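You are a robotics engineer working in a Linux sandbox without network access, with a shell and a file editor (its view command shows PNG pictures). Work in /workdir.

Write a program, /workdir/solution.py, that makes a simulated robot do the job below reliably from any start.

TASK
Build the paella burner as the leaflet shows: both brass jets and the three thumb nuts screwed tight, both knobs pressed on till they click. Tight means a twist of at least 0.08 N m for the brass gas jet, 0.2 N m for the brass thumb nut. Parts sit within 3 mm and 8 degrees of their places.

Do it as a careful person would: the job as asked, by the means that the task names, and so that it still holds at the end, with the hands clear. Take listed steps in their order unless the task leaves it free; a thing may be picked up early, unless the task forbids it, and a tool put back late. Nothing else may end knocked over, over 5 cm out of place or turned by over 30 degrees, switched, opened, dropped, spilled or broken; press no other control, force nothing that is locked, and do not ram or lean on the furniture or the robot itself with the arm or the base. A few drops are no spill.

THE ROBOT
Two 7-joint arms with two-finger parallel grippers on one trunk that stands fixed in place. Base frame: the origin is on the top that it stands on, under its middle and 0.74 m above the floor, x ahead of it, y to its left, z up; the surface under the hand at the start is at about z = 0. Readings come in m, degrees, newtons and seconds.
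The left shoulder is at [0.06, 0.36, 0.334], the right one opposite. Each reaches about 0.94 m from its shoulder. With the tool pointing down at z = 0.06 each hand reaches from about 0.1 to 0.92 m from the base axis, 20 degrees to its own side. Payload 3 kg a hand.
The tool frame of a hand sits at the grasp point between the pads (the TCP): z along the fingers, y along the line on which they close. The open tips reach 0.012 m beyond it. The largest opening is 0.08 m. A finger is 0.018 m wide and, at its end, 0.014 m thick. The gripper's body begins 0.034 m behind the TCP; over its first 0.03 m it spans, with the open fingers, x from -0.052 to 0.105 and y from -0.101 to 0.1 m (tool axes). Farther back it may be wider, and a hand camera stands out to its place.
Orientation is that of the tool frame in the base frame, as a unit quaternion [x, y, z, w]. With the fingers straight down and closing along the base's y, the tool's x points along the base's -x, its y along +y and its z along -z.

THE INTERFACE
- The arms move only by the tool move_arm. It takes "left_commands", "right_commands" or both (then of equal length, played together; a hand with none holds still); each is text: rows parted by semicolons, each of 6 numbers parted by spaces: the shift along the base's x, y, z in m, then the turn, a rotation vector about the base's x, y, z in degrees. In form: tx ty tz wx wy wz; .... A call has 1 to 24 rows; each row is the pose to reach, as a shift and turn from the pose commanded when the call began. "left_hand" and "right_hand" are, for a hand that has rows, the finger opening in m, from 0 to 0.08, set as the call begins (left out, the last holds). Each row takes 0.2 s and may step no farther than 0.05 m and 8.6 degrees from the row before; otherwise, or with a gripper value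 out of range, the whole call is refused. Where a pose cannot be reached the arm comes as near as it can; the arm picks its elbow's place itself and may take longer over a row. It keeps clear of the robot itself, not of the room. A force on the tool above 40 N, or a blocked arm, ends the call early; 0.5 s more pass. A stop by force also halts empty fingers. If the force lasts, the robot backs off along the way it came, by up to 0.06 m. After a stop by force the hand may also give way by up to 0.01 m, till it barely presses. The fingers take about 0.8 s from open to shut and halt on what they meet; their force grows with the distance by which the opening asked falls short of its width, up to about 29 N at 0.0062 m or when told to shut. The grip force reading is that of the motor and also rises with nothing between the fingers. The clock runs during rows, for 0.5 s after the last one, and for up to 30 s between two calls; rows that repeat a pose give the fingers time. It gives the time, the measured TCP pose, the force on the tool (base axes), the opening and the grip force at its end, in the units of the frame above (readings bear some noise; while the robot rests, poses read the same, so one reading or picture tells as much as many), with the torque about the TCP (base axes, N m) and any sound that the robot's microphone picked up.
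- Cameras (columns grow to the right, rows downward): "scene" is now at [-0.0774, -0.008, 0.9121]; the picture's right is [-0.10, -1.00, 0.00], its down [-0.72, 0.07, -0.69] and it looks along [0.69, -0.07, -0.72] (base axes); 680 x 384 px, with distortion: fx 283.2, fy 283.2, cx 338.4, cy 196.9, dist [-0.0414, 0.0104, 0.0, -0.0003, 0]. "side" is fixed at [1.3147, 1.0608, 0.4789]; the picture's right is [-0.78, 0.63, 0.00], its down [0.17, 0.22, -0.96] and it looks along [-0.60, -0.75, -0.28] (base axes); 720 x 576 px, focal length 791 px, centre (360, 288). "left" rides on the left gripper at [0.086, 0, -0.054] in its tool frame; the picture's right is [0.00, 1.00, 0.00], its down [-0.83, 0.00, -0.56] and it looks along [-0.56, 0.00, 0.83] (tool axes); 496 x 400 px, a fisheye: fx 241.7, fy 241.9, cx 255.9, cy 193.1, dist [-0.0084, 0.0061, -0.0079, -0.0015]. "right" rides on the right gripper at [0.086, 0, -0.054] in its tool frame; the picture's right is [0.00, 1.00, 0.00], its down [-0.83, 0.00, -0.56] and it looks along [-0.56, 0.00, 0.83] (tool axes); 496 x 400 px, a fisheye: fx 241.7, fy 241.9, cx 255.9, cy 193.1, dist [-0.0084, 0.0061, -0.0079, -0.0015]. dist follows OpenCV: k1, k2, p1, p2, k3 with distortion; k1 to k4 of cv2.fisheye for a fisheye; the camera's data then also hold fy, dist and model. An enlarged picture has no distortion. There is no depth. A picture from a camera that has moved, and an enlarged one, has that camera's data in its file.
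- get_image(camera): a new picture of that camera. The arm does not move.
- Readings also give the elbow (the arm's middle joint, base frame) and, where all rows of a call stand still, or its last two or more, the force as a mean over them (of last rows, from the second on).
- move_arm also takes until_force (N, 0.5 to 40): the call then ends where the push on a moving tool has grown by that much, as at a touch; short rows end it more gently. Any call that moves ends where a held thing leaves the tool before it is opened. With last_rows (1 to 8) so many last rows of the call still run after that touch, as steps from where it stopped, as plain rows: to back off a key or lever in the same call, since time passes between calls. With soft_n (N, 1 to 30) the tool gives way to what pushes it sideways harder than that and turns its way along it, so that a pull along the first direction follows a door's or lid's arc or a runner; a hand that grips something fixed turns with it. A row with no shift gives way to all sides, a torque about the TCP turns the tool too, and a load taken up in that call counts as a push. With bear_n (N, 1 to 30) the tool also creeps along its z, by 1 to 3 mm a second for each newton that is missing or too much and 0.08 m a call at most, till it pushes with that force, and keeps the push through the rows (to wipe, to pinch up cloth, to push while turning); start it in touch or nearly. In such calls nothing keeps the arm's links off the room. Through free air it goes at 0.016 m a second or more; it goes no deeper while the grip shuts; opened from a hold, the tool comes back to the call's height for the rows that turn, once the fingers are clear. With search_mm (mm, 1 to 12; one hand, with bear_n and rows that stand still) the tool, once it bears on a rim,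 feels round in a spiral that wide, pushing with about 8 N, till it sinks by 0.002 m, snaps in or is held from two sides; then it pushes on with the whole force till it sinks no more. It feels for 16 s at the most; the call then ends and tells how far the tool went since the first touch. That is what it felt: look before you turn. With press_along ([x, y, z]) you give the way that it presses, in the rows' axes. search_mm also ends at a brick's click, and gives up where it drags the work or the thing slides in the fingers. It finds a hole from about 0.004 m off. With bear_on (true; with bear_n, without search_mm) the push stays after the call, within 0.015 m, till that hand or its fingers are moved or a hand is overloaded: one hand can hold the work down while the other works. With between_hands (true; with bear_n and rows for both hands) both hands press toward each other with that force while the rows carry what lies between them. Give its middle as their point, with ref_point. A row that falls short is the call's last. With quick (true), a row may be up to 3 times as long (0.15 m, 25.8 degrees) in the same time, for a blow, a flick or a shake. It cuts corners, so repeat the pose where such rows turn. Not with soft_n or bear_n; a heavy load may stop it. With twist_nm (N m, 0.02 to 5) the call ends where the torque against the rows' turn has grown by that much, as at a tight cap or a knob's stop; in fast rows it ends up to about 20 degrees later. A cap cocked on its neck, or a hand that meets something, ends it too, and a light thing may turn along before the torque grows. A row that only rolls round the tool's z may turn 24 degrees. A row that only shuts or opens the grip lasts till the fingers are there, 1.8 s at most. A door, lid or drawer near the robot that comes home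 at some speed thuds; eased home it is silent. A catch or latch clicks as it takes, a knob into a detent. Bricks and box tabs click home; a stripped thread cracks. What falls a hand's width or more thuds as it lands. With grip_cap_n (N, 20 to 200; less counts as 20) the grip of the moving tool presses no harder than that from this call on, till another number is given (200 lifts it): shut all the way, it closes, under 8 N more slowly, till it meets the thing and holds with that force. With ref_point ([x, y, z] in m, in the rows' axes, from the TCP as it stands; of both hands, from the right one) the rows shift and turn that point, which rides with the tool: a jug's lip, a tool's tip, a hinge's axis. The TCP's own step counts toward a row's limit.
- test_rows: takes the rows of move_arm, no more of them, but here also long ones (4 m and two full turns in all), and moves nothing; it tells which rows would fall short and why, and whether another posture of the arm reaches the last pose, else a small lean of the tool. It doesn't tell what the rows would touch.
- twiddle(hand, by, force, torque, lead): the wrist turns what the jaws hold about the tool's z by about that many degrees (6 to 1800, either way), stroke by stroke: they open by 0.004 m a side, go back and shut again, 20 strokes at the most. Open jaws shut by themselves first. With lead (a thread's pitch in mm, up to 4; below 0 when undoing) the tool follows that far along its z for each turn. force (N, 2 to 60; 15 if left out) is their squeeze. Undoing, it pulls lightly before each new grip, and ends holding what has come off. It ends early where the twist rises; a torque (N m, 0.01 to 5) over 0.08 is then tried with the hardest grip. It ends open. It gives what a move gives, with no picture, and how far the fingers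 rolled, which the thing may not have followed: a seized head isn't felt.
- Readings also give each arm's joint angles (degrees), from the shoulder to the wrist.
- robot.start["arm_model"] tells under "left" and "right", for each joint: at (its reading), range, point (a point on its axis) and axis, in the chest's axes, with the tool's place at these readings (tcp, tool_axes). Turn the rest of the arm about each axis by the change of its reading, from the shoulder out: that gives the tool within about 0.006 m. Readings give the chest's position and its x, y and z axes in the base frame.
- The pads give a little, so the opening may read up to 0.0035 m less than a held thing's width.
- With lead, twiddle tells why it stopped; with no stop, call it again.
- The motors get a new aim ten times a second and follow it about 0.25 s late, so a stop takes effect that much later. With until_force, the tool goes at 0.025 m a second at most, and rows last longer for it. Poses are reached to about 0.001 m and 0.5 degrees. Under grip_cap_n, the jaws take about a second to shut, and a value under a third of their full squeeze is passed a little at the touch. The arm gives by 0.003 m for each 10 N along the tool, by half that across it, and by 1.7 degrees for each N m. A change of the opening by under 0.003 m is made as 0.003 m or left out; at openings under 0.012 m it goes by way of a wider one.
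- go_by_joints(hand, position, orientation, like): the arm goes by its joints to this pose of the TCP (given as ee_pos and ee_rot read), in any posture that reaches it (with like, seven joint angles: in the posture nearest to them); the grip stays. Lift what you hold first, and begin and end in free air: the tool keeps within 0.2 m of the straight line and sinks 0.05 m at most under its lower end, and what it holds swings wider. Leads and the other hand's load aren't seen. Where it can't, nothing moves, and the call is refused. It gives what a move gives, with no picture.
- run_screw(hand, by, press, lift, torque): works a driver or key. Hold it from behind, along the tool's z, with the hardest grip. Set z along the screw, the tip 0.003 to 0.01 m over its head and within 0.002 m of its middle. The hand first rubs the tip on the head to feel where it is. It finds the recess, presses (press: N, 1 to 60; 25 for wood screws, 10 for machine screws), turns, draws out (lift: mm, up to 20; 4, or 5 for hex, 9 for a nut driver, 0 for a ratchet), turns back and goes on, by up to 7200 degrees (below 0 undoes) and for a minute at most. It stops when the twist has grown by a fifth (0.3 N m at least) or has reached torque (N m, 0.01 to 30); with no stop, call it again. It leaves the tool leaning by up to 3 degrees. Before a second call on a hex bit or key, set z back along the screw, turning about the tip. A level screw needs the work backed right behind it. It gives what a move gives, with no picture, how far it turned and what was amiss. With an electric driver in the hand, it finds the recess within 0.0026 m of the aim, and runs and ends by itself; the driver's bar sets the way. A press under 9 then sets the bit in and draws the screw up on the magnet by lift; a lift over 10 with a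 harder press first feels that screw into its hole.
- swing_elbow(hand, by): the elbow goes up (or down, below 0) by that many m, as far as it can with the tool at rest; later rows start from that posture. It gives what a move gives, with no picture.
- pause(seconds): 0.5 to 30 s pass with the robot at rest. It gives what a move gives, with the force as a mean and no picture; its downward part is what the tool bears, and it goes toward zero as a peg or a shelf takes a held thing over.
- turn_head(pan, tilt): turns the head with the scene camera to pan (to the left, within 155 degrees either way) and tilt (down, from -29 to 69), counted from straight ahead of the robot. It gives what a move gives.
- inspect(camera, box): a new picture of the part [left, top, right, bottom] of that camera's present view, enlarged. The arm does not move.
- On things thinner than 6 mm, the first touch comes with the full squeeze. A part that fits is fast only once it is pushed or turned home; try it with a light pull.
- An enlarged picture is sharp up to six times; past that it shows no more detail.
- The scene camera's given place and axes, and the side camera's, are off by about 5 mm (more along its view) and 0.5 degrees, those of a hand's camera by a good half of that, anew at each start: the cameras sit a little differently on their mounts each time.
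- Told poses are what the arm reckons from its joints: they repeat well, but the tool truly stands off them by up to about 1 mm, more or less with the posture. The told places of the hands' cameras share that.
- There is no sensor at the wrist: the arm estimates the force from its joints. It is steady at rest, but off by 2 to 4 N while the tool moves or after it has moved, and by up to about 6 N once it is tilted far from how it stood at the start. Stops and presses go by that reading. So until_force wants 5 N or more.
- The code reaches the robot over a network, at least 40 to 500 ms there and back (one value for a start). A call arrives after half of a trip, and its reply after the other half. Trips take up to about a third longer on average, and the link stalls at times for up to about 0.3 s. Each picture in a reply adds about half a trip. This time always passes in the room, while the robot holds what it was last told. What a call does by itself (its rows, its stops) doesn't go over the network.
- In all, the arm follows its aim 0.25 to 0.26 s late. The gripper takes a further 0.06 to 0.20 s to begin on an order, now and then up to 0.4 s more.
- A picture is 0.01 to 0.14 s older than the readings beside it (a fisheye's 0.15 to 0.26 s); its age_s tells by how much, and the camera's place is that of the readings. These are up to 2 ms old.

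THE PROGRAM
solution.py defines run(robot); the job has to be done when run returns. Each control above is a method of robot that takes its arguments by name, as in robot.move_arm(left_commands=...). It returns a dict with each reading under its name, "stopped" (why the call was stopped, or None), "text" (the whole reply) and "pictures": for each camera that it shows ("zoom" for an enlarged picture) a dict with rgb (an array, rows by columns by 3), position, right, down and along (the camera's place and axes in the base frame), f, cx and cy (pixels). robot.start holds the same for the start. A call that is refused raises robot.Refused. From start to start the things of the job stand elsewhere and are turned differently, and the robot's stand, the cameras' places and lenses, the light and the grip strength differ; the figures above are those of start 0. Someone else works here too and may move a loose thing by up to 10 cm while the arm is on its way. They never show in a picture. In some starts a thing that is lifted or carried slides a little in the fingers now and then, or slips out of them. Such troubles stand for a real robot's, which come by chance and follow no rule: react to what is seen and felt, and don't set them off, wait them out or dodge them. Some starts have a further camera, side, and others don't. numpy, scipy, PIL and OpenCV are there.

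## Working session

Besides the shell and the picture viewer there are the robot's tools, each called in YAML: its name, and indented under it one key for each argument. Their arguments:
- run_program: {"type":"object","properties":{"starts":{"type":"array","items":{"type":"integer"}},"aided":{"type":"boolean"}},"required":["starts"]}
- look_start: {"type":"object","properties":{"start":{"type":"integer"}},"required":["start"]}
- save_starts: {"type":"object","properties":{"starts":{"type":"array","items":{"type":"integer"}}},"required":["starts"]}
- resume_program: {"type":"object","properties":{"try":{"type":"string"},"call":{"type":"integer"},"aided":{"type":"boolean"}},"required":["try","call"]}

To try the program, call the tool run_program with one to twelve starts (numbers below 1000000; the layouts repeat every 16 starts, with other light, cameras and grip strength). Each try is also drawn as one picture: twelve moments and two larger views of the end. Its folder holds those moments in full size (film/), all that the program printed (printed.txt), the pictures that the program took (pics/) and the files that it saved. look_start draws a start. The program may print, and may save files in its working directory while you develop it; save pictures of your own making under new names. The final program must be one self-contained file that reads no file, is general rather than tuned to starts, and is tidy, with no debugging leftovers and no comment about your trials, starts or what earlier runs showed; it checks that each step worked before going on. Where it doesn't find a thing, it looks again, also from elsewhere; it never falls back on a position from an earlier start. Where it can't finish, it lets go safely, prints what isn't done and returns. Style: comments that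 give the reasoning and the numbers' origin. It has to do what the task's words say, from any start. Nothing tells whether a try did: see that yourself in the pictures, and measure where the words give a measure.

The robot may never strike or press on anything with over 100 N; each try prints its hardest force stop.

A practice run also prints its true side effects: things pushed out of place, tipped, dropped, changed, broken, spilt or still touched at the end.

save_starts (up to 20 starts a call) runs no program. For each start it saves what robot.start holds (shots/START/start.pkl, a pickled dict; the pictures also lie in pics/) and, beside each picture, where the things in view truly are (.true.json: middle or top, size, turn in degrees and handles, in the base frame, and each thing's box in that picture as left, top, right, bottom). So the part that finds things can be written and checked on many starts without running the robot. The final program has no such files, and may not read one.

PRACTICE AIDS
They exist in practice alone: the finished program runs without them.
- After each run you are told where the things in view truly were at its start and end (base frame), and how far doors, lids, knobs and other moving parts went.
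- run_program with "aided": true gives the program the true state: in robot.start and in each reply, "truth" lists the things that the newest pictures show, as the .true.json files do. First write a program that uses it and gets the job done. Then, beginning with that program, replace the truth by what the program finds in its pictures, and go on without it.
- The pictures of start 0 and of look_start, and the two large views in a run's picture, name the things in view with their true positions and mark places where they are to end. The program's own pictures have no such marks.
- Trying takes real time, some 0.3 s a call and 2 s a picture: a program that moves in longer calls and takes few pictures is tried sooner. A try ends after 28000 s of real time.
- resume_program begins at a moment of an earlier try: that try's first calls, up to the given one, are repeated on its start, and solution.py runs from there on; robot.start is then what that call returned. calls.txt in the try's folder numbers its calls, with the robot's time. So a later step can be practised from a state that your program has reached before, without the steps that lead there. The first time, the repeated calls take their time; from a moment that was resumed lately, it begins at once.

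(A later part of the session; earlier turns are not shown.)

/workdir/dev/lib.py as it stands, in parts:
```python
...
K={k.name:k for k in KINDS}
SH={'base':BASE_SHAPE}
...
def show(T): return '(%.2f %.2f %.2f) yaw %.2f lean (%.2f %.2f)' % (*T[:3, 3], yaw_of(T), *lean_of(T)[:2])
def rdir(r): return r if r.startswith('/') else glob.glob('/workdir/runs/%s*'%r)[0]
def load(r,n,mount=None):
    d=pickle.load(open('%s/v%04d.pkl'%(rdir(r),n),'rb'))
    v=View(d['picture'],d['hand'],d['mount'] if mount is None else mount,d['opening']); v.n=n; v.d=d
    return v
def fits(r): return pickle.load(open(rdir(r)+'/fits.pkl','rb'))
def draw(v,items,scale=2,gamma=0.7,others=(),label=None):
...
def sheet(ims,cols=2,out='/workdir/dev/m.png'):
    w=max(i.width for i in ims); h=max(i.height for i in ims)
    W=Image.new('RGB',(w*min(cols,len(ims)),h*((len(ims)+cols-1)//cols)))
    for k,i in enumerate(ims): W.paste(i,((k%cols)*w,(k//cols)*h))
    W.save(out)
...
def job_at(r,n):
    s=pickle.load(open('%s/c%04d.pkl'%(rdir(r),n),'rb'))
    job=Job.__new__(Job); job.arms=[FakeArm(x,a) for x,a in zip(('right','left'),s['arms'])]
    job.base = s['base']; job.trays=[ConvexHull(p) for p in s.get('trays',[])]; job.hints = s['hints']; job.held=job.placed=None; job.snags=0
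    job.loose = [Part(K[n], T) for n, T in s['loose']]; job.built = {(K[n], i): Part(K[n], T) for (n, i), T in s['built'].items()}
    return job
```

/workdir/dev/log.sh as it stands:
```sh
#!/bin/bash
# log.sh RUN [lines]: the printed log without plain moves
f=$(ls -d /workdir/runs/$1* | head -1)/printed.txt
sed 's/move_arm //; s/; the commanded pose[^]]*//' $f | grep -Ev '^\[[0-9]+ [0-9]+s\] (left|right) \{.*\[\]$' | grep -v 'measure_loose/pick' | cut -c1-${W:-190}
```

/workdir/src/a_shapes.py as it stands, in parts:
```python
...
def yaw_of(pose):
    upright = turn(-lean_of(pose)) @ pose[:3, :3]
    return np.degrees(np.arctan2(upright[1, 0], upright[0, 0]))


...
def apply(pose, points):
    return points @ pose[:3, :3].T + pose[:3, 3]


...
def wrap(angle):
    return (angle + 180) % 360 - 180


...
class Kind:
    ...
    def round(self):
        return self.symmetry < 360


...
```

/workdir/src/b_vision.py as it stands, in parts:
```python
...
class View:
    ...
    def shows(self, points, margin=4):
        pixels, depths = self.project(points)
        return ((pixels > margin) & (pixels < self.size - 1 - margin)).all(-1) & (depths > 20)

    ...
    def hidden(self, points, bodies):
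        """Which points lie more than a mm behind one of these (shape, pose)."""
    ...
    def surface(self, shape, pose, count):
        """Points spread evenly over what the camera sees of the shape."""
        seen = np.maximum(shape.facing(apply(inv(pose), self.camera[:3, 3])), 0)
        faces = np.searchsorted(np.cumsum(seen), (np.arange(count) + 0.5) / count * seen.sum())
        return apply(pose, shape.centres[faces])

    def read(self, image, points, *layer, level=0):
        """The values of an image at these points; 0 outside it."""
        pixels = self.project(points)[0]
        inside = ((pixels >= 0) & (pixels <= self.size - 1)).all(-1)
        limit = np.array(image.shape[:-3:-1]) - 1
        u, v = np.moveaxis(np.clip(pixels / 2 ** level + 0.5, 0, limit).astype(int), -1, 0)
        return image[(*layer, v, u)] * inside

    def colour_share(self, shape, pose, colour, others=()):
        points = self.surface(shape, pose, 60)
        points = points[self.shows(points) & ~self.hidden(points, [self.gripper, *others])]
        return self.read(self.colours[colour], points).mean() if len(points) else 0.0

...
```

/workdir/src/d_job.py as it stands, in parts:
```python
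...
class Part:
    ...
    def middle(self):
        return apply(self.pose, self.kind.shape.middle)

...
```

View /workdir/runs/026_start12/film.png

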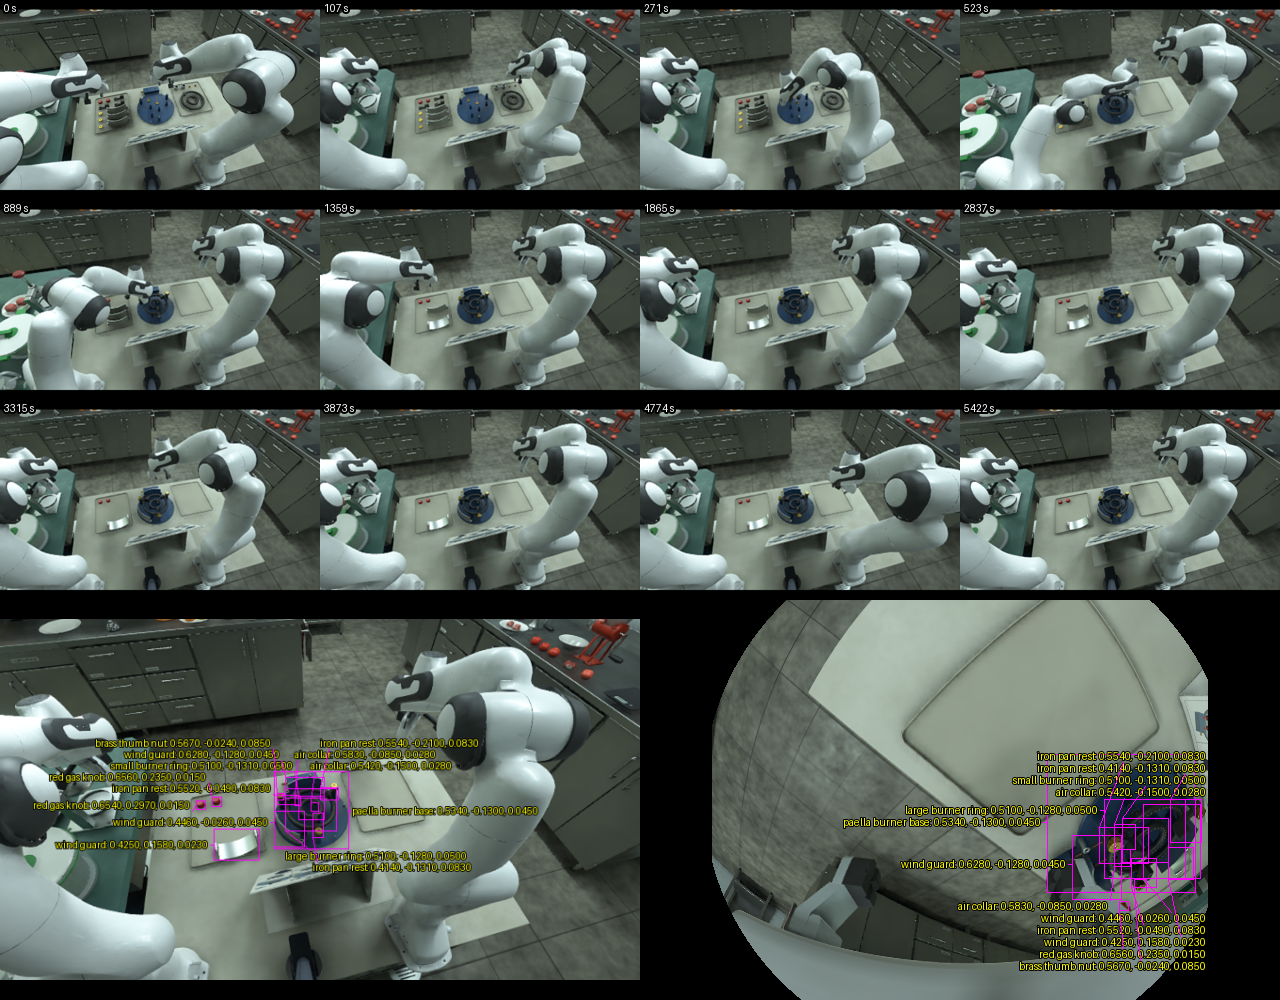

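```bash
cd /workdir; python3 - <<'E'
from PIL import Image
import json,glob
ims=[Image.open('shots/12/pics/000_%s.png'%c).convert('RGB') for c in ('side','left')]
W=Image.new('RGB',(720+720,581)); W.paste(ims[0],(0,0)); W.paste(ims[1].resize((720,581)),(720,0)); W.save('dev/m.png')
import pickle
for s in range(16):
    try:
        d=pickle.load(open('shots/%d/start.pkl'%s,'rb'))
    except Exception as e: print(s,e); continue
    t=json.load(open('shots/%d/pics/000_scene.true.json'%s))
    t=t if isinstance(t,list) else t.get('things',t)
    b=[x for x in t if 'base' in x['name']][0]
    print(s,d['left_ee_pos'],d['right_ee_pos'],'base',b.get('middle'), list(d['pictures']), {x['name'] for x in t}-{'paella burner base','air collar','small burner ring','large burner ring','iron pan rest','wind guard','brass gas jet','red gas knob','brass thumb nut'})
E
```

```text
0 [0.5083, 0.3574, 0.2525] [0.609, -0.0219, 0.2897] base None ['scene', 'right', 'left', 'side'] set()
1 [0.4624, 0.2766, 0.2997] [0.6763, -0.1631, 0.326] base None ['scene', 'right', 'left', 'side'] set()
2 [0.4463, 0.3401, 0.352] [0.5713, -0.1128, 0.2599] base None ['scene', 'right', 'left', 'side'] set()
3 [0.5023, 0.2966, 0.2757] [0.5975, -0.1752, 0.3175] base None ['scene', 'right', 'left', 'side'] set()
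4 [0.514, 0.2808, 0.3372] [0.5822, -0.1371, 0.2738] base None ['scene', 'right', 'left', 'side'] set()
5 [0.5418, 0.3075, 0.2963] [0.64, -0.1967, 0.2709] base None ['scene', 'right', 'left', 'side'] set()
6 [0.4901, 0.2999, 0.3045] [0.4982, -0.2077, 0.259] base None ['scene', 'right', 'left', 'side'] set()
7 [0.5009, 0.4475, 0.2837] [0.5141, -0.0259, 0.303] base None ['scene', 'right', 'left', 'side'] set()
8 [0.5617, 0.252, 0.3279] [0.623, -0.2018, 0.26] base None ['scene', 'right', 'left', 'side'] set()
9 [0.462, 0.253, 0.3163] [0.4988, -0.1312, 0.3514] base None ['scene', 'right', 'left', 'side'] set()
10 [0.4696, 0.2729, 0.3428] [0.4848, -0.1947, 0.2792] base None ['scene', 'right', 'left', 'side'] set()
11 [0.4901, 0.2886, 0.2956] [0.6553, -0.2112, 0.2923] base None ['scene', 'right', 'left', 'side'] set()
12 [0.4912, 0.2466, 0.2746] [0.5213, -0.2057, 0.2565] base None ['scene', 'right', 'left', 'side'] set()
13 [0.4743, 0.3903, 0.3238] [0.6392, -0.1279, 0.3332] base None ['scene', 'right', 'left', 'side'] set()
14 [0.5213, 0.3439, 0.2825] [0.5021, -0.2097, 0.3202] base None ['scene', 'right', 'left', 'side'] set()
15 [0.5752, 0.3768, 0.3132] [0.5445, -0.2033, 0.3372] base None ['scene', 'right', 'left', 'side'] set()
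```

View /workdir/dev/m.png

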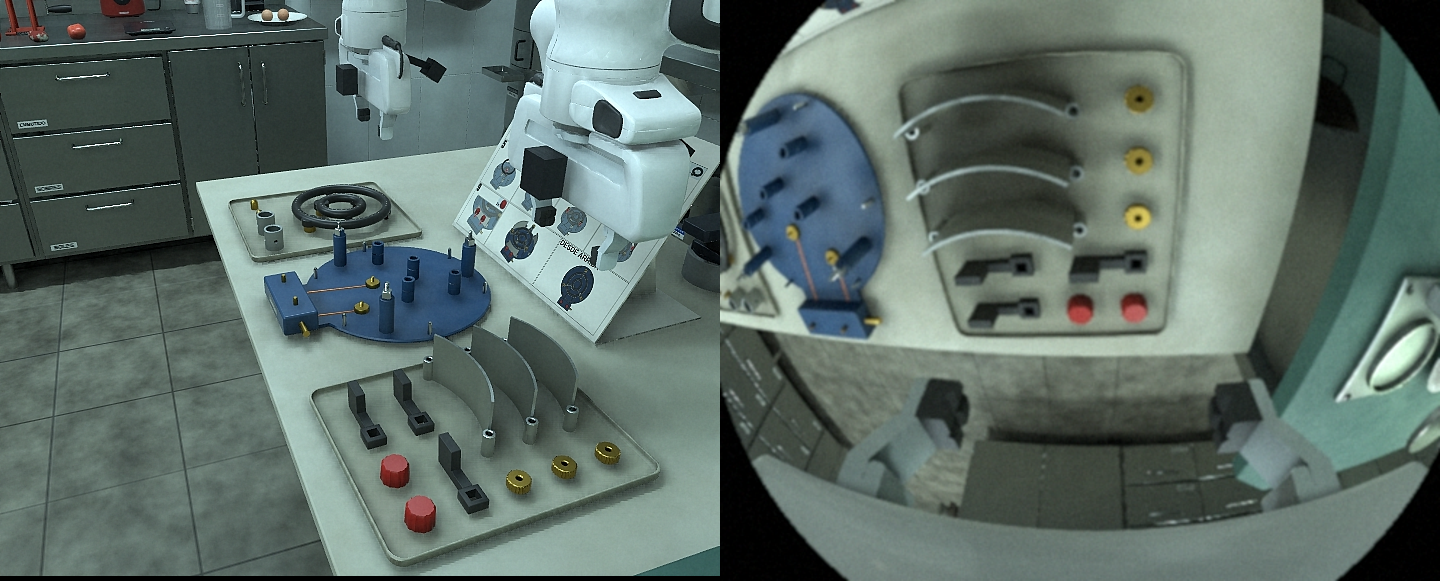

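```bash
cd /workdir; F='measure_loose|parked|stops so far: [0-9]+, the hardest at [0-9]+ N.\]$|^stroke|^sector'; W=170 dev/log.sh 026_start9 | awk '/^\[3[2-5][0-9] /{p=1} /^\[362/{p=0} p' | grep -Ev "$F" | head -24; echo; W=170 dev/log.sh 026_start7 | awk '/^\[3[6-9][0-9] /{p=1} /^\[41/{p=0} p' | grep -Ev "$F" | head -24; echo; grep -B4 -A6 '^\[158 ' runs/026_start11/printed.txt | grep -v measure_loose | cut -c1-420
```

```text
[321 497s] pick pan rest left seat 0 merit 3.5 (588.37 355.59 18.88) yaw -88.46 lean (0.03 -0.02) -> (576.16 -181.00 80.28) yaw 121.13 lean (0.02 0.01)
[328 511s] picked w 23.8 (0.14 -0.01 -15.01) yaw -0.37 lean (-0.03 -0.10) q [-0.8, 28.7, 1.1, 130.6, -2.2, 21.1, -81.8] grip 29.1
[328 511s] == checkpoint held
[333 519s]   fit#272 (0 of 1) measure_held pan rest [332, 333] (0.01 0.16 -14.55) yaw -0.42 lean (-0.11 -0.02) q 0.96
[333 519s]   fit#273 measure_base/line_up/insert/advance base [332, 333] (512.09 -77.65 -0.19) yaw 1.48 lean (0.04 -0.01) q 0.78
gap 0.30556521835687533 [ 0.75 -0.46]
[336 527s] == checkpoint secure
[339 529s]   fit#274 measure_base/secure/advance base [338, 339] (512.04 -77.60 0.12) yaw 1.53 lean (0.03 -0.02) q 0.79
[339 529s]   fit#275 (0 of 1) secure pan rest [338, 339] (576.36 -181.83 66.58) yaw 121.72 lean (0.68 0.27) q 0.91
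check pan rest gap 0.5 misfit 1.1 q 0.91
[339 529s] == checkpoint fetch pan rest
[344 540s] pick pan rest left seat None merit 8.2 (660.91 187.87 42.93) yaw -84.24 lean (0.02 0.12) -> (601.06 179.92 42.50) yaw -178.47 lean (0.00 0.00)
[352 553s] picked w 11.6 (-52.43 -0.27 -38.29) yaw 0.21 lean (-0.12 -0.16) q [19.7, 36.9, -3.8, 109.2, 3.9, 34.3, -71.1] grip 28.9
[352 553s] == checkpoint held
[355 562s] left {'until_force': 12} (600.90 180.00 78.50) yaw -178.51 lean (-0.23 -0.00) w 11.6 F [-1.3, 0.4, 0.6] T [-0.13, 0.05, -0.01] ["stopped in row 18 (left hand):
Trying again: the left hand was stopped: stopped in row 18 (left hand): the force on the tool changed by as much as was asked
[355 562s] == checkpoint RECOVER
[359 571s]   fit#286 find_base/recover/build base [359] (512.88 -76.47 0.34) yaw 1.19 lean (-0.03 0.11) q 0.74
[359 571s] == checkpoint held

[362 616s] picked w 30.2 (-0.22 54.51 -38.85) yaw -90.05 lean (-0.13 -0.17) q [21.1, 28.6, -11.1, 125.5, 11.6, 27.5, 6.5] grip 23.2
[362 616s] == checkpoint held
[366 630s] left {'until_force': 6} (499.10 -275.50 51.70) yaw -135.33 lean (-0.14 -0.55) w 29.5 F [-1.1, 1.0, -0.6] T [-0.1, -0.06, 0.08] ["stopped in row 10 (left hand):
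[367 631s] == checkpoint fetch pan rest
[372 641s] pick pan rest right seat 1 merit 8.0 (538.20 -312.93 18.53) yaw 134.82 lean (-0.13 -0.06) -> (551.64 140.08 80.32) yaw -120.27 lean (-0.05 -0.02)
[379 657s] picked w 23.7 (-0.12 -0.03 -14.89) yaw -0.07 lean (-0.10 -0.14) q [5.3, 24.7, 0.2, 139.3, -1.0, 16.0, -128.4] grip 23.2
[379 657s] == checkpoint held
[384 664s]   fit#254 (0 of 20) measure_held pan rest [383, 384] (-0.48 -0.14 -14.39) yaw 0.21 lean (-0.53 -1.29) q 0.75
[384 664s]   fit#274 measure_base/line_up/insert/advance base [383, 384] (490.76 35.02 0.12) yaw -0.07 lean (0.01 -0.04) q 0.8
gap -0.16391507648560832 [0.38 0.5 ]
[387 674s] == checkpoint secure
[390 676s]   fit#275 measure_base/secure/advance base [389, 390] (490.87 35.18 -0.12) yaw -0.11 lean (0.02 -0.04) q 0.83
[390 676s]   fit#276 (0 of 1) secure pan rest [389, 390] (552.55 140.73 66.47) yaw -120.10 lean (-1.49 0.49) q 0.89
check pan rest gap 0.5 misfit 1.4 q 0.89
[390 676s] == checkpoint fetch pan rest
Trying again: no hand can get a pan rest to its place.
[390 676s] == checkpoint RECOVER
[391 679s] == checkpoint fetch pan rest

[151 291s] picked w 14.1 (-0.43 0.00 -15.61) yaw 39.98 lean (0.01 0.06) q [3.5, 36.9, -8.8, 114.7, 10.5, 28.9, 27.1] grip 35.4
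[151 291s] == checkpoint held
[156 303s]   fit#155 (0 of 1) measure_held jet [155, 156] (-0.42 0.03 -15.62) yaw 39.99 lean (0.22 0.03) q 0.86
[156 303s]   fit#156 measure_base/line_up/insert/advance base [155, 156] (497.71 -75.55 0.03) yaw 0.10 lean (0.03 -0.01) q 0.79
[158 308s] move_arm right {'until_force': 6} (573.80 -31.40 36.40) yaw 109.95 lean (0.00 0.00) w 14.1 F [-0.4, 1.0, 1.7] T [-0.13, 0.03, 0.04] ['stops so far: 1, the hardest at 40 N', 'stopped in row 7 (right hand): the force on the tool passed its limit at 40 N (the readings are from after the stop); the commanded pose is now the measured one']
gap 3.7102845906677118 [ 0.13 -0.35]
[159 310s] move_arm right {'right_hand': 0.0225} (573.80 -31.40 36.40) yaw 109.95 lean (0.00 0.00) w 22.8 F [-0.5, 0.7, 1.0] T [-0.12, -0.04, 0.02] ['stops so far: 1, the hardest at 40 N']
[159 310s] == checkpoint secure
[160 312s] move_arm right {} (574.20 -31.70 68.30) yaw 109.95 lean (0.00 0.00) w 22.8 F [-0.8, 1.6, 1.0] T [-0.17, -0.05, 0.01] ['stops so far: 1, the hardest at 40 N']
[162 312s]   fit#157 measure_base/secure/advance base [161, 162] (497.89 -75.33 0.16) yaw 0.19 lean (0.02 -0.00) q 0.82
[162 312s]   fit#158 (0 of 1) secure jet [161, 162] (574.05 -31.25 20.28) yaw 150.19 lean (-0.69 -0.28) q 0.83
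```

```bash
cd /workdir; cat > /tmp/a.py <<'E'
exec(open('/workdir/dev/lib.py').read())
for r,lo,hi in (('026_start9',320,356),('026_start7',380,400)):
    for c in sorted(glob.glob(rdir(r)+'/c0*.pkl')):
        n=int(c[-8:-4])
        if lo<=n<=hi:
            j=job_at(r,n); print(r,n,[ (p.kind.name[-5:],*p.middle[:2].round().astype(int).tolist(),round(yaw_of(p.pose))) for p in j.loose if p.kind.name in('pan rest',)],len(j.loose))
    print(sorted(int(v[-8:-4]) for v in glob.glob(rdir(r)+'/v0*.pkl') if lo<=int(v[-8:-4])<=hi))
E
python3 /tmp/a.py
```

```text
026_start9 328 [(' rest', 659, 211, -84), (' rest', 625, 238, 9)] 10
026_start9 336 [(' rest', 659, 211, -84), (' rest', 625, 238, 9)] 10
026_start9 339 [(' rest', 659, 211, -84), (' rest', 625, 238, 9)] 10
026_start9 352 [(' rest', 625, 236, 6)] 9
026_start9 355 [(' rest', 625, 236, 6)] 9
[321, 324, 332, 333, 338, 339, 344, 348]
026_start7 387 [(' rest', 641, 69, -102)] 9
026_start7 390 [] 8
026_start7 391 [] 8
[383, 384, 389, 390, 395, 397, 400]
```

```bash
cd /workdir; cat > /tmp/a.py <<'E'
exec(open('/workdir/dev/lib.py').read())
ims=[]
for r,at in (('026_start9',(625,238)),('026_start7',(641,69))):
    F=fits(r); k=0
    for i,f in enumerate(F):
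        if f['name']=='pan rest' and f['reaches'][-1]<=0.8 and norm(apply(f['pose'],SH['pan rest'].middle)[:2]-at)<8 and f['q']:
            print(r,i,f['who'],f['views'],show(f['pose']),round(f['q'],2))
            if k<2:
                v=load(r,f['views'][0],f['mount']); ims.append(draw(v,[(SH['pan rest'],f['pose'])],1.5,label='%s %d'%(r,i))); k+=1
sheet(ims,2)
E
python3 /tmp/a.py
```

```text
026_start9 86 measure_loose/detect/survey/advance [30] (596.34 233.95 3.75) yaw 11.51 lean (0.02 0.01) 0.64
026_start9 255 measure_loose/survey/fetch/advance [321] (596.66 233.67 4.02) yaw 8.57 lean (0.00 0.03) 0.64
026_start9 279 measure_loose/survey/fetch/advance [344] (595.76 233.48 5.33) yaw 5.80 lean (-0.06 0.03) 0.66
026_start7 134 measure_loose/detect/survey/find_parts [35] (647.12 96.86 3.80) yaw -101.71 lean (0.03 -0.02) 0.66
```

View /workdir/dev/m.png

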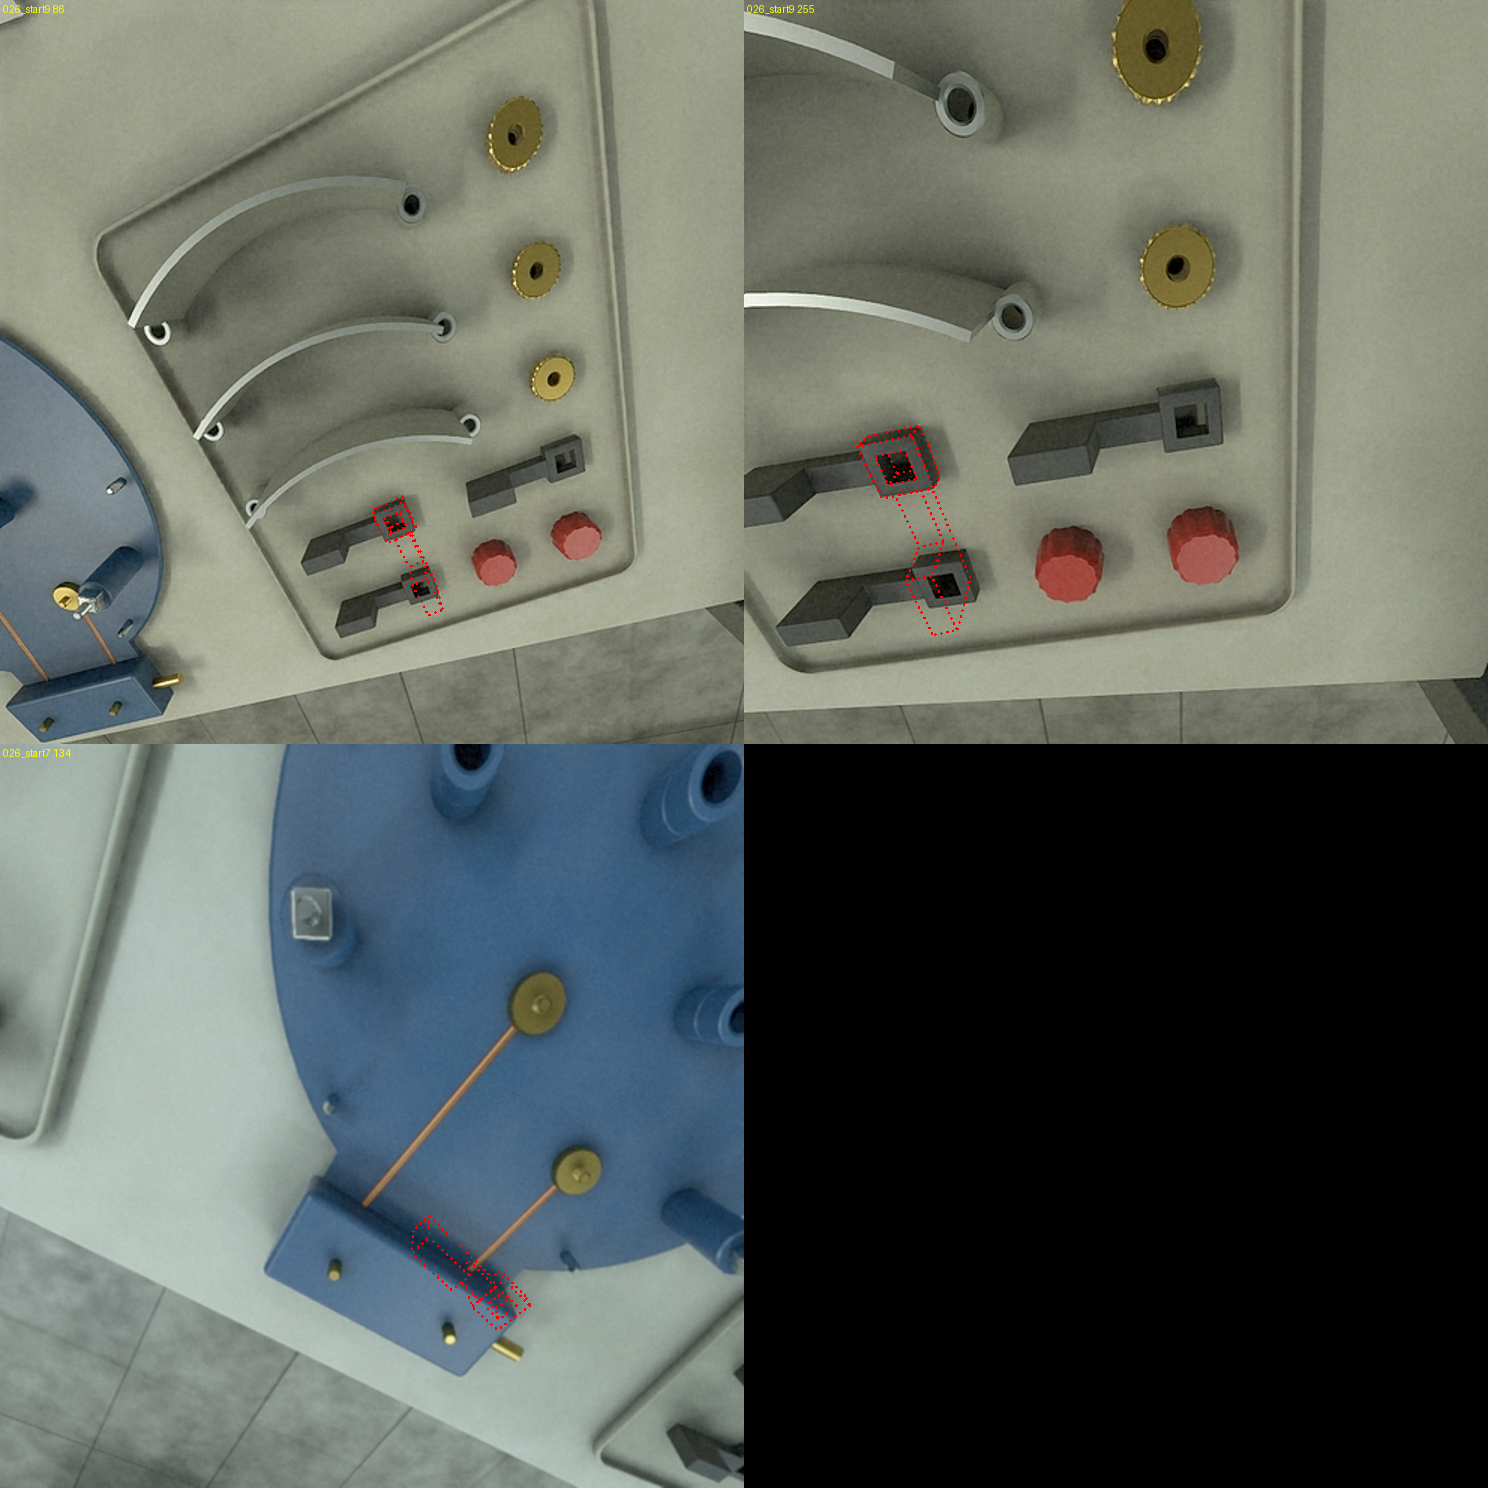

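```bash
cd /workdir; python3 -c "
import json;t=json.load(open('shots/9/pics/000_scene.true.json'));print(str(t)[:600])"; cat > dev/cand.py <<'E'
# features of all detect candidates in the first surveys, true or false
exec(open('/workdir/dev/lib.py').read())
TN={'brass gas jet':'jet','air collar':'air collar','small burner ring':'small ring','large burner ring':'large ring','iron pan rest':'pan rest','brass thumb nut':'thumb nut','wind guard':'wind guard','red gas knob':'knob'}
rows=[]
for r in sorted(glob.glob('/workdir/runs/02[56]_*')):
    F=fits(r)
    picks=[(f['name'],f['pose']) for f in F if 'pick' in f['who'] and f['reaches'][-1]<=0.8 and (f['q'] or 0)>0.74 or 'survey' in f['who'] and f['reaches'][-1]<=0.8 and (f['q'] or 0)>0.84]
    cache={}
    for i,f in enumerate(F):
        if 'detect' in f['who'] and f['reaches'][-1]<=0.8 and (f['q'] or 0)>0.5 and f['views'][0]<760:
            k=K[f['name']]; n=f['views'][0]
            if n not in cache: cache={n:load(r,n,f['mount'])}
            v=cache[n]; others=[(SH[s],T) for s,T in f['others']]
            true=any(nm==k.name and norm((T-f['pose'])[:2,3])<3 and (k.round or abs(wrap(yaw_of(T)-yaw_of(f['pose'])))<4) for nm,T in picks)
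            pts=v.surface(k.shape,f['pose'],60); vis=(v.shows(pts)&~v.hidden(pts,[v.gripper,*others])).mean()
            col=v.colour_share(k.shape,f['pose'],k.colour,others); blue=v.colour_share(k.shape,f['pose'],'blue',others)
            rows.append((r[-11:],i,k.name,true,f['q'],col,blue,vis,f['pose'][2,3],n))
pickle.dump(rows,open('/tmp/cand.pkl','wb'))
E
time python3 dev/cand.py; python3 - <<'E'
import pickle,numpy as np
np.set_printoptions(precision=2,suppress=True,linewidth=200)
R=pickle.load(open('/tmp/cand.pkl','rb'))
for k in sorted({r[2] for r in R}):
    for t in (True,False):
        A=np.array([r[4:8] for r in R if r[2]==k and r[3]==t])
        if len(A): print(k,t,len(A),'q',np.percentile(A[:,0],[0,5,50,95,100]),'col',np.percentile(A[:,1],[0,5,50,95,100]),'blue',A[:,2].max().round(2),'vis',np.percentile(A[:,3],[0,5,50]))
print([ (r[0][-3:],r[1],r[2][-5:],*np.round(r[4:8],2).tolist()) for r in R if not r[3] and r[4]>0.62 and r[5]>0.4 and r[2]!='wind guard'])
E
```

```text
{'time_s': 0.0, 'things': [{'name': 'paella burner base', 'centre': [0.54, -0.076, 0.045], 'size': [0.292, 0.346, 0.089], 'yaw': 91.0, 'tilt': 0, 'foot_top_z': [0.0, 0.089], 'box': [299, 158, 375, 236]}, {'name': 'air collar', 'centre': [0.657, -0.36, 0.022], 'size': [0.033, 0.033, 0.037], 'yaw': 90.0, 'tilt': 0, 'foot_top_z': [0.004, 0.041], 'box': [395, 159, 405, 170]}, {'name': 'small burner ring', 'centre': [0.506, -0.386, 0.019], 'size': [0.104, 0.098, 0.03], 'yaw': -30.0, 'tilt': 0, 'foot_top_z': [0.004, 0.034], 'box': [403, 182, 429, 204]}, {'name': 'air collar', 'centre': [0.657, -0.29
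air collar True 33 q [0.81 0.84 0.89 0.94 0.94] col [1. 1. 1. 1. 1.] blue 0.0 vis [1. 1. 1.]
air collar False 5 q [0.51 0.51 0.53 0.55 0.55] col [1. 1. 1. 1. 1.] blue 0.0 vis [1. 1. 1.]
jet True 32 q [0.73 0.77 0.86 0.91 0.93] col [0.9  0.94 0.97 1.   1.  ] blue 0.0 vis [1. 1. 1.]
jet False 3 q [0.52 0.52 0.52 0.53 0.54] col [0.33 0.36 0.57 0.57 0.57] blue 0.0 vis [1. 1. 1.]
knob True 32 q [0.7  0.77 0.83 0.86 0.87] col [0.93 0.95 0.98 1.   1.  ] blue 0.0 vis [1. 1. 1.]
knob False 6 q [0.51 0.51 0.51 0.75 0.82] col [0.52 0.52 0.65 0.9  0.98] blue 0.0 vis [1. 1. 1.]
large ring True 16 q [0.77 0.8  0.97 0.98 0.99] col [0.97 0.97 0.98 1.   1.  ] blue 0.0 vis [1. 1. 1.]
pan rest True 54 q [0.67 0.87 0.93 0.97 0.99] col [1. 1. 1. 1. 1.] blue 0.0 vis [1. 1. 1.]
pan rest False 161 q [0.5  0.51 0.56 0.67 0.71] col [0.1  0.28 0.78 1.   1.  ] blue 1.0 vis [0.03 0.27 1.  ]
small ring True 16 q [0.93 0.93 0.95 0.97 0.97] col [0.98 0.98 1.   1.   1.  ] blue 0.0 vis [1. 1. 1.]
small ring False 4 q [0.51 0.51 0.52 0.53 0.53] col [0.98 0.98 0.99 1.   1.  ] blue 0.0 vis [1. 1. 1.]
thumb nut True 47 q [0.65 0.69 0.79 0.86 0.9 ] col [0.93 0.97 0.98 1.   1.  ] blue 0.0 vis [1. 1. 1.]
thumb nut False 20 q [0.51 0.51 0.54 0.75 0.81] col [0.17 0.29 0.41 0.97 0.98] blue 0.07 vis [0.92 1.   1.  ]
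wind guard True 126 q [0.51 0.78 0.88 0.94 0.96] col [1. 1. 1. 1. 1.] blue 0.0 vis [0.97 1.   1.  ]
wind guard False 50 q [0.51 0.51 0.64 0.77 0.79] col [0.1  0.29 1.   1.   1.  ] blue 0.9 vis [0.43 0.64 1.  ]
[('rt2', 90, ' rest', 0.64, 0.87, 0.0, 1.0), ('rt3', 92, ' rest', 0.68, 0.68, 0.0, 1.0), ('rt3', 94, ' rest', 0.68, 0.9, 0.0, 1.0), ('rt4', 108, ' rest', 0.63, 0.7, 0.0, 1.0), ('t11', 82, ' rest', 0.65, 0.87, 0.0, 1.0), ('t11', 84, ' rest', 0.64, 0.75, 0.0, 1.0), ('t11', 86, ' rest', 0.67, 0.68, 0.0, 1.0), ('t11', 896, ' rest', 0.67, 1.0, 0.66, 0.63), ('t11', 937, ' rest', 0.62, 0.72, 0.0, 1.0), ('t11', 964, ' rest', 0.63, 0.6, 0.0, 1.0), ('t11', 974, ' rest', 0.63, 0.55, 0.0, 1.0), ('t11', 1071, ' rest', 0.65, 0.43, 0.86, 0.12), ('t11', 1356, ' rest', 0.69, 0.47, 0.0, 1.0), ('t14', 88, ' rest', 0.64, 0.95, 0.0, 1.0), ('t14', 90, ' rest', 0.64, 0.87, 0.0, 1.0), ('t14', 94, ' rest', 0.63, 0.68, 0.0, 1.0), ('t15', 82, ' rest', 0.66, 0.87, 0.0, 1.0), ('t16', 78, ' rest', 0.67, 0.68, 0.0, 1.0), ('t16', 84, ' rest', 0.71, 0.87, 0.0, 1.0), ('t17', 90, ' rest', 0.62, 0.7, 0.0, 1.0), ('rt7', 116, ' rest', 0.67, 1.0, 1.0, 0.35), ('rt7', 126, ' rest', 0.63, 1.0, 0.98, 0.87), ('rt7', 134, ' rest', 0.66, 0.93, 0.79, 0.47), ('rt9', 78, ' rest', 0.68, 0.95, 0.0, 1.0), ('rt9', 86, ' rest', 0.64, 0.67, 0.0, 1.0), ('rt9', 94, 'knob', 0.82, 0.98, 0.0, 1.0), ('rt9', 108, 'b nut', 0.81, 0.98, 0.0, 1.0), ('rt9', 110, 'b nut', 0.74, 0.97, 0.0, 1.0)]
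real	0m13.265s
user	0m12.414s
sys	0m0.433s
```

```bash
cd /workdir; ls; ls src dev; wc -l src/*.py; cat src/mk.sh; cat dev/log.sh
```

```text
__pycache__
dev
pics
runs
shots
solution.py
src
src_v1
src_v2
start0
dev:
Pb.pkl
Pb2.pkl
Pb3.pkl
Pl.pkl
a.txt
b.txt
cand.py
e1.py
e2.py
e3.py
e4.py
e5.py
f16.png
f19.png
f43.png
f50.png
geo.py
lib.py
log.sh
m.png
m1.png
mbase.py
mont.py
mparts.py
o0.png
o1.png
o2.png
o3.png
o4.png
o5.png
o6.png
o7.png
ov.py
t1.py
t10.py
t11.py
t12.py
t13.py
t14.py
t15.py
t16.py
t2.py
t3.py
t4.py
t5.py
t6.py
t7.py
t8.py
t9.py
x1.py
xlib.py

src:
a_shapes.py
b_vision.py
c_arm.py
d_job.py
mk.sh
z_debug.py
  301 src/a_shapes.py
  246 src/b_vision.py
  156 src/c_arm.py
  656 src/d_job.py
  100 src/z_debug.py
 1459 total
#!/bin/bash
# mk.sh 'extra python'  -> development build;  mk.sh final -> the program alone
cd /workdir/src
if [ "$1" = final ]; then cat a_shapes.py b_vision.py c_arm.py d_job.py > ../solution.py
else { cat a_shapes.py b_vision.py c_arm.py d_job.py z_debug.py; echo "$1"; } > ../solution.py; fi
python3 -m py_compile ../solution.py && wc -l ../solution.py
#!/bin/bash
# log.sh RUN [lines]: the printed log without plain moves
f=$(ls -d /workdir/runs/$1* | head -1)/printed.txt
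sed 's/move_arm //; s/; the commanded pose[^]]*//' $f | grep -Ev '^\[[0-9]+ [0-9]+s\] (left|right) \{.*\[\]$' | grep -v 'measure_loose/pick' | cut -c1-${W:-190}
```

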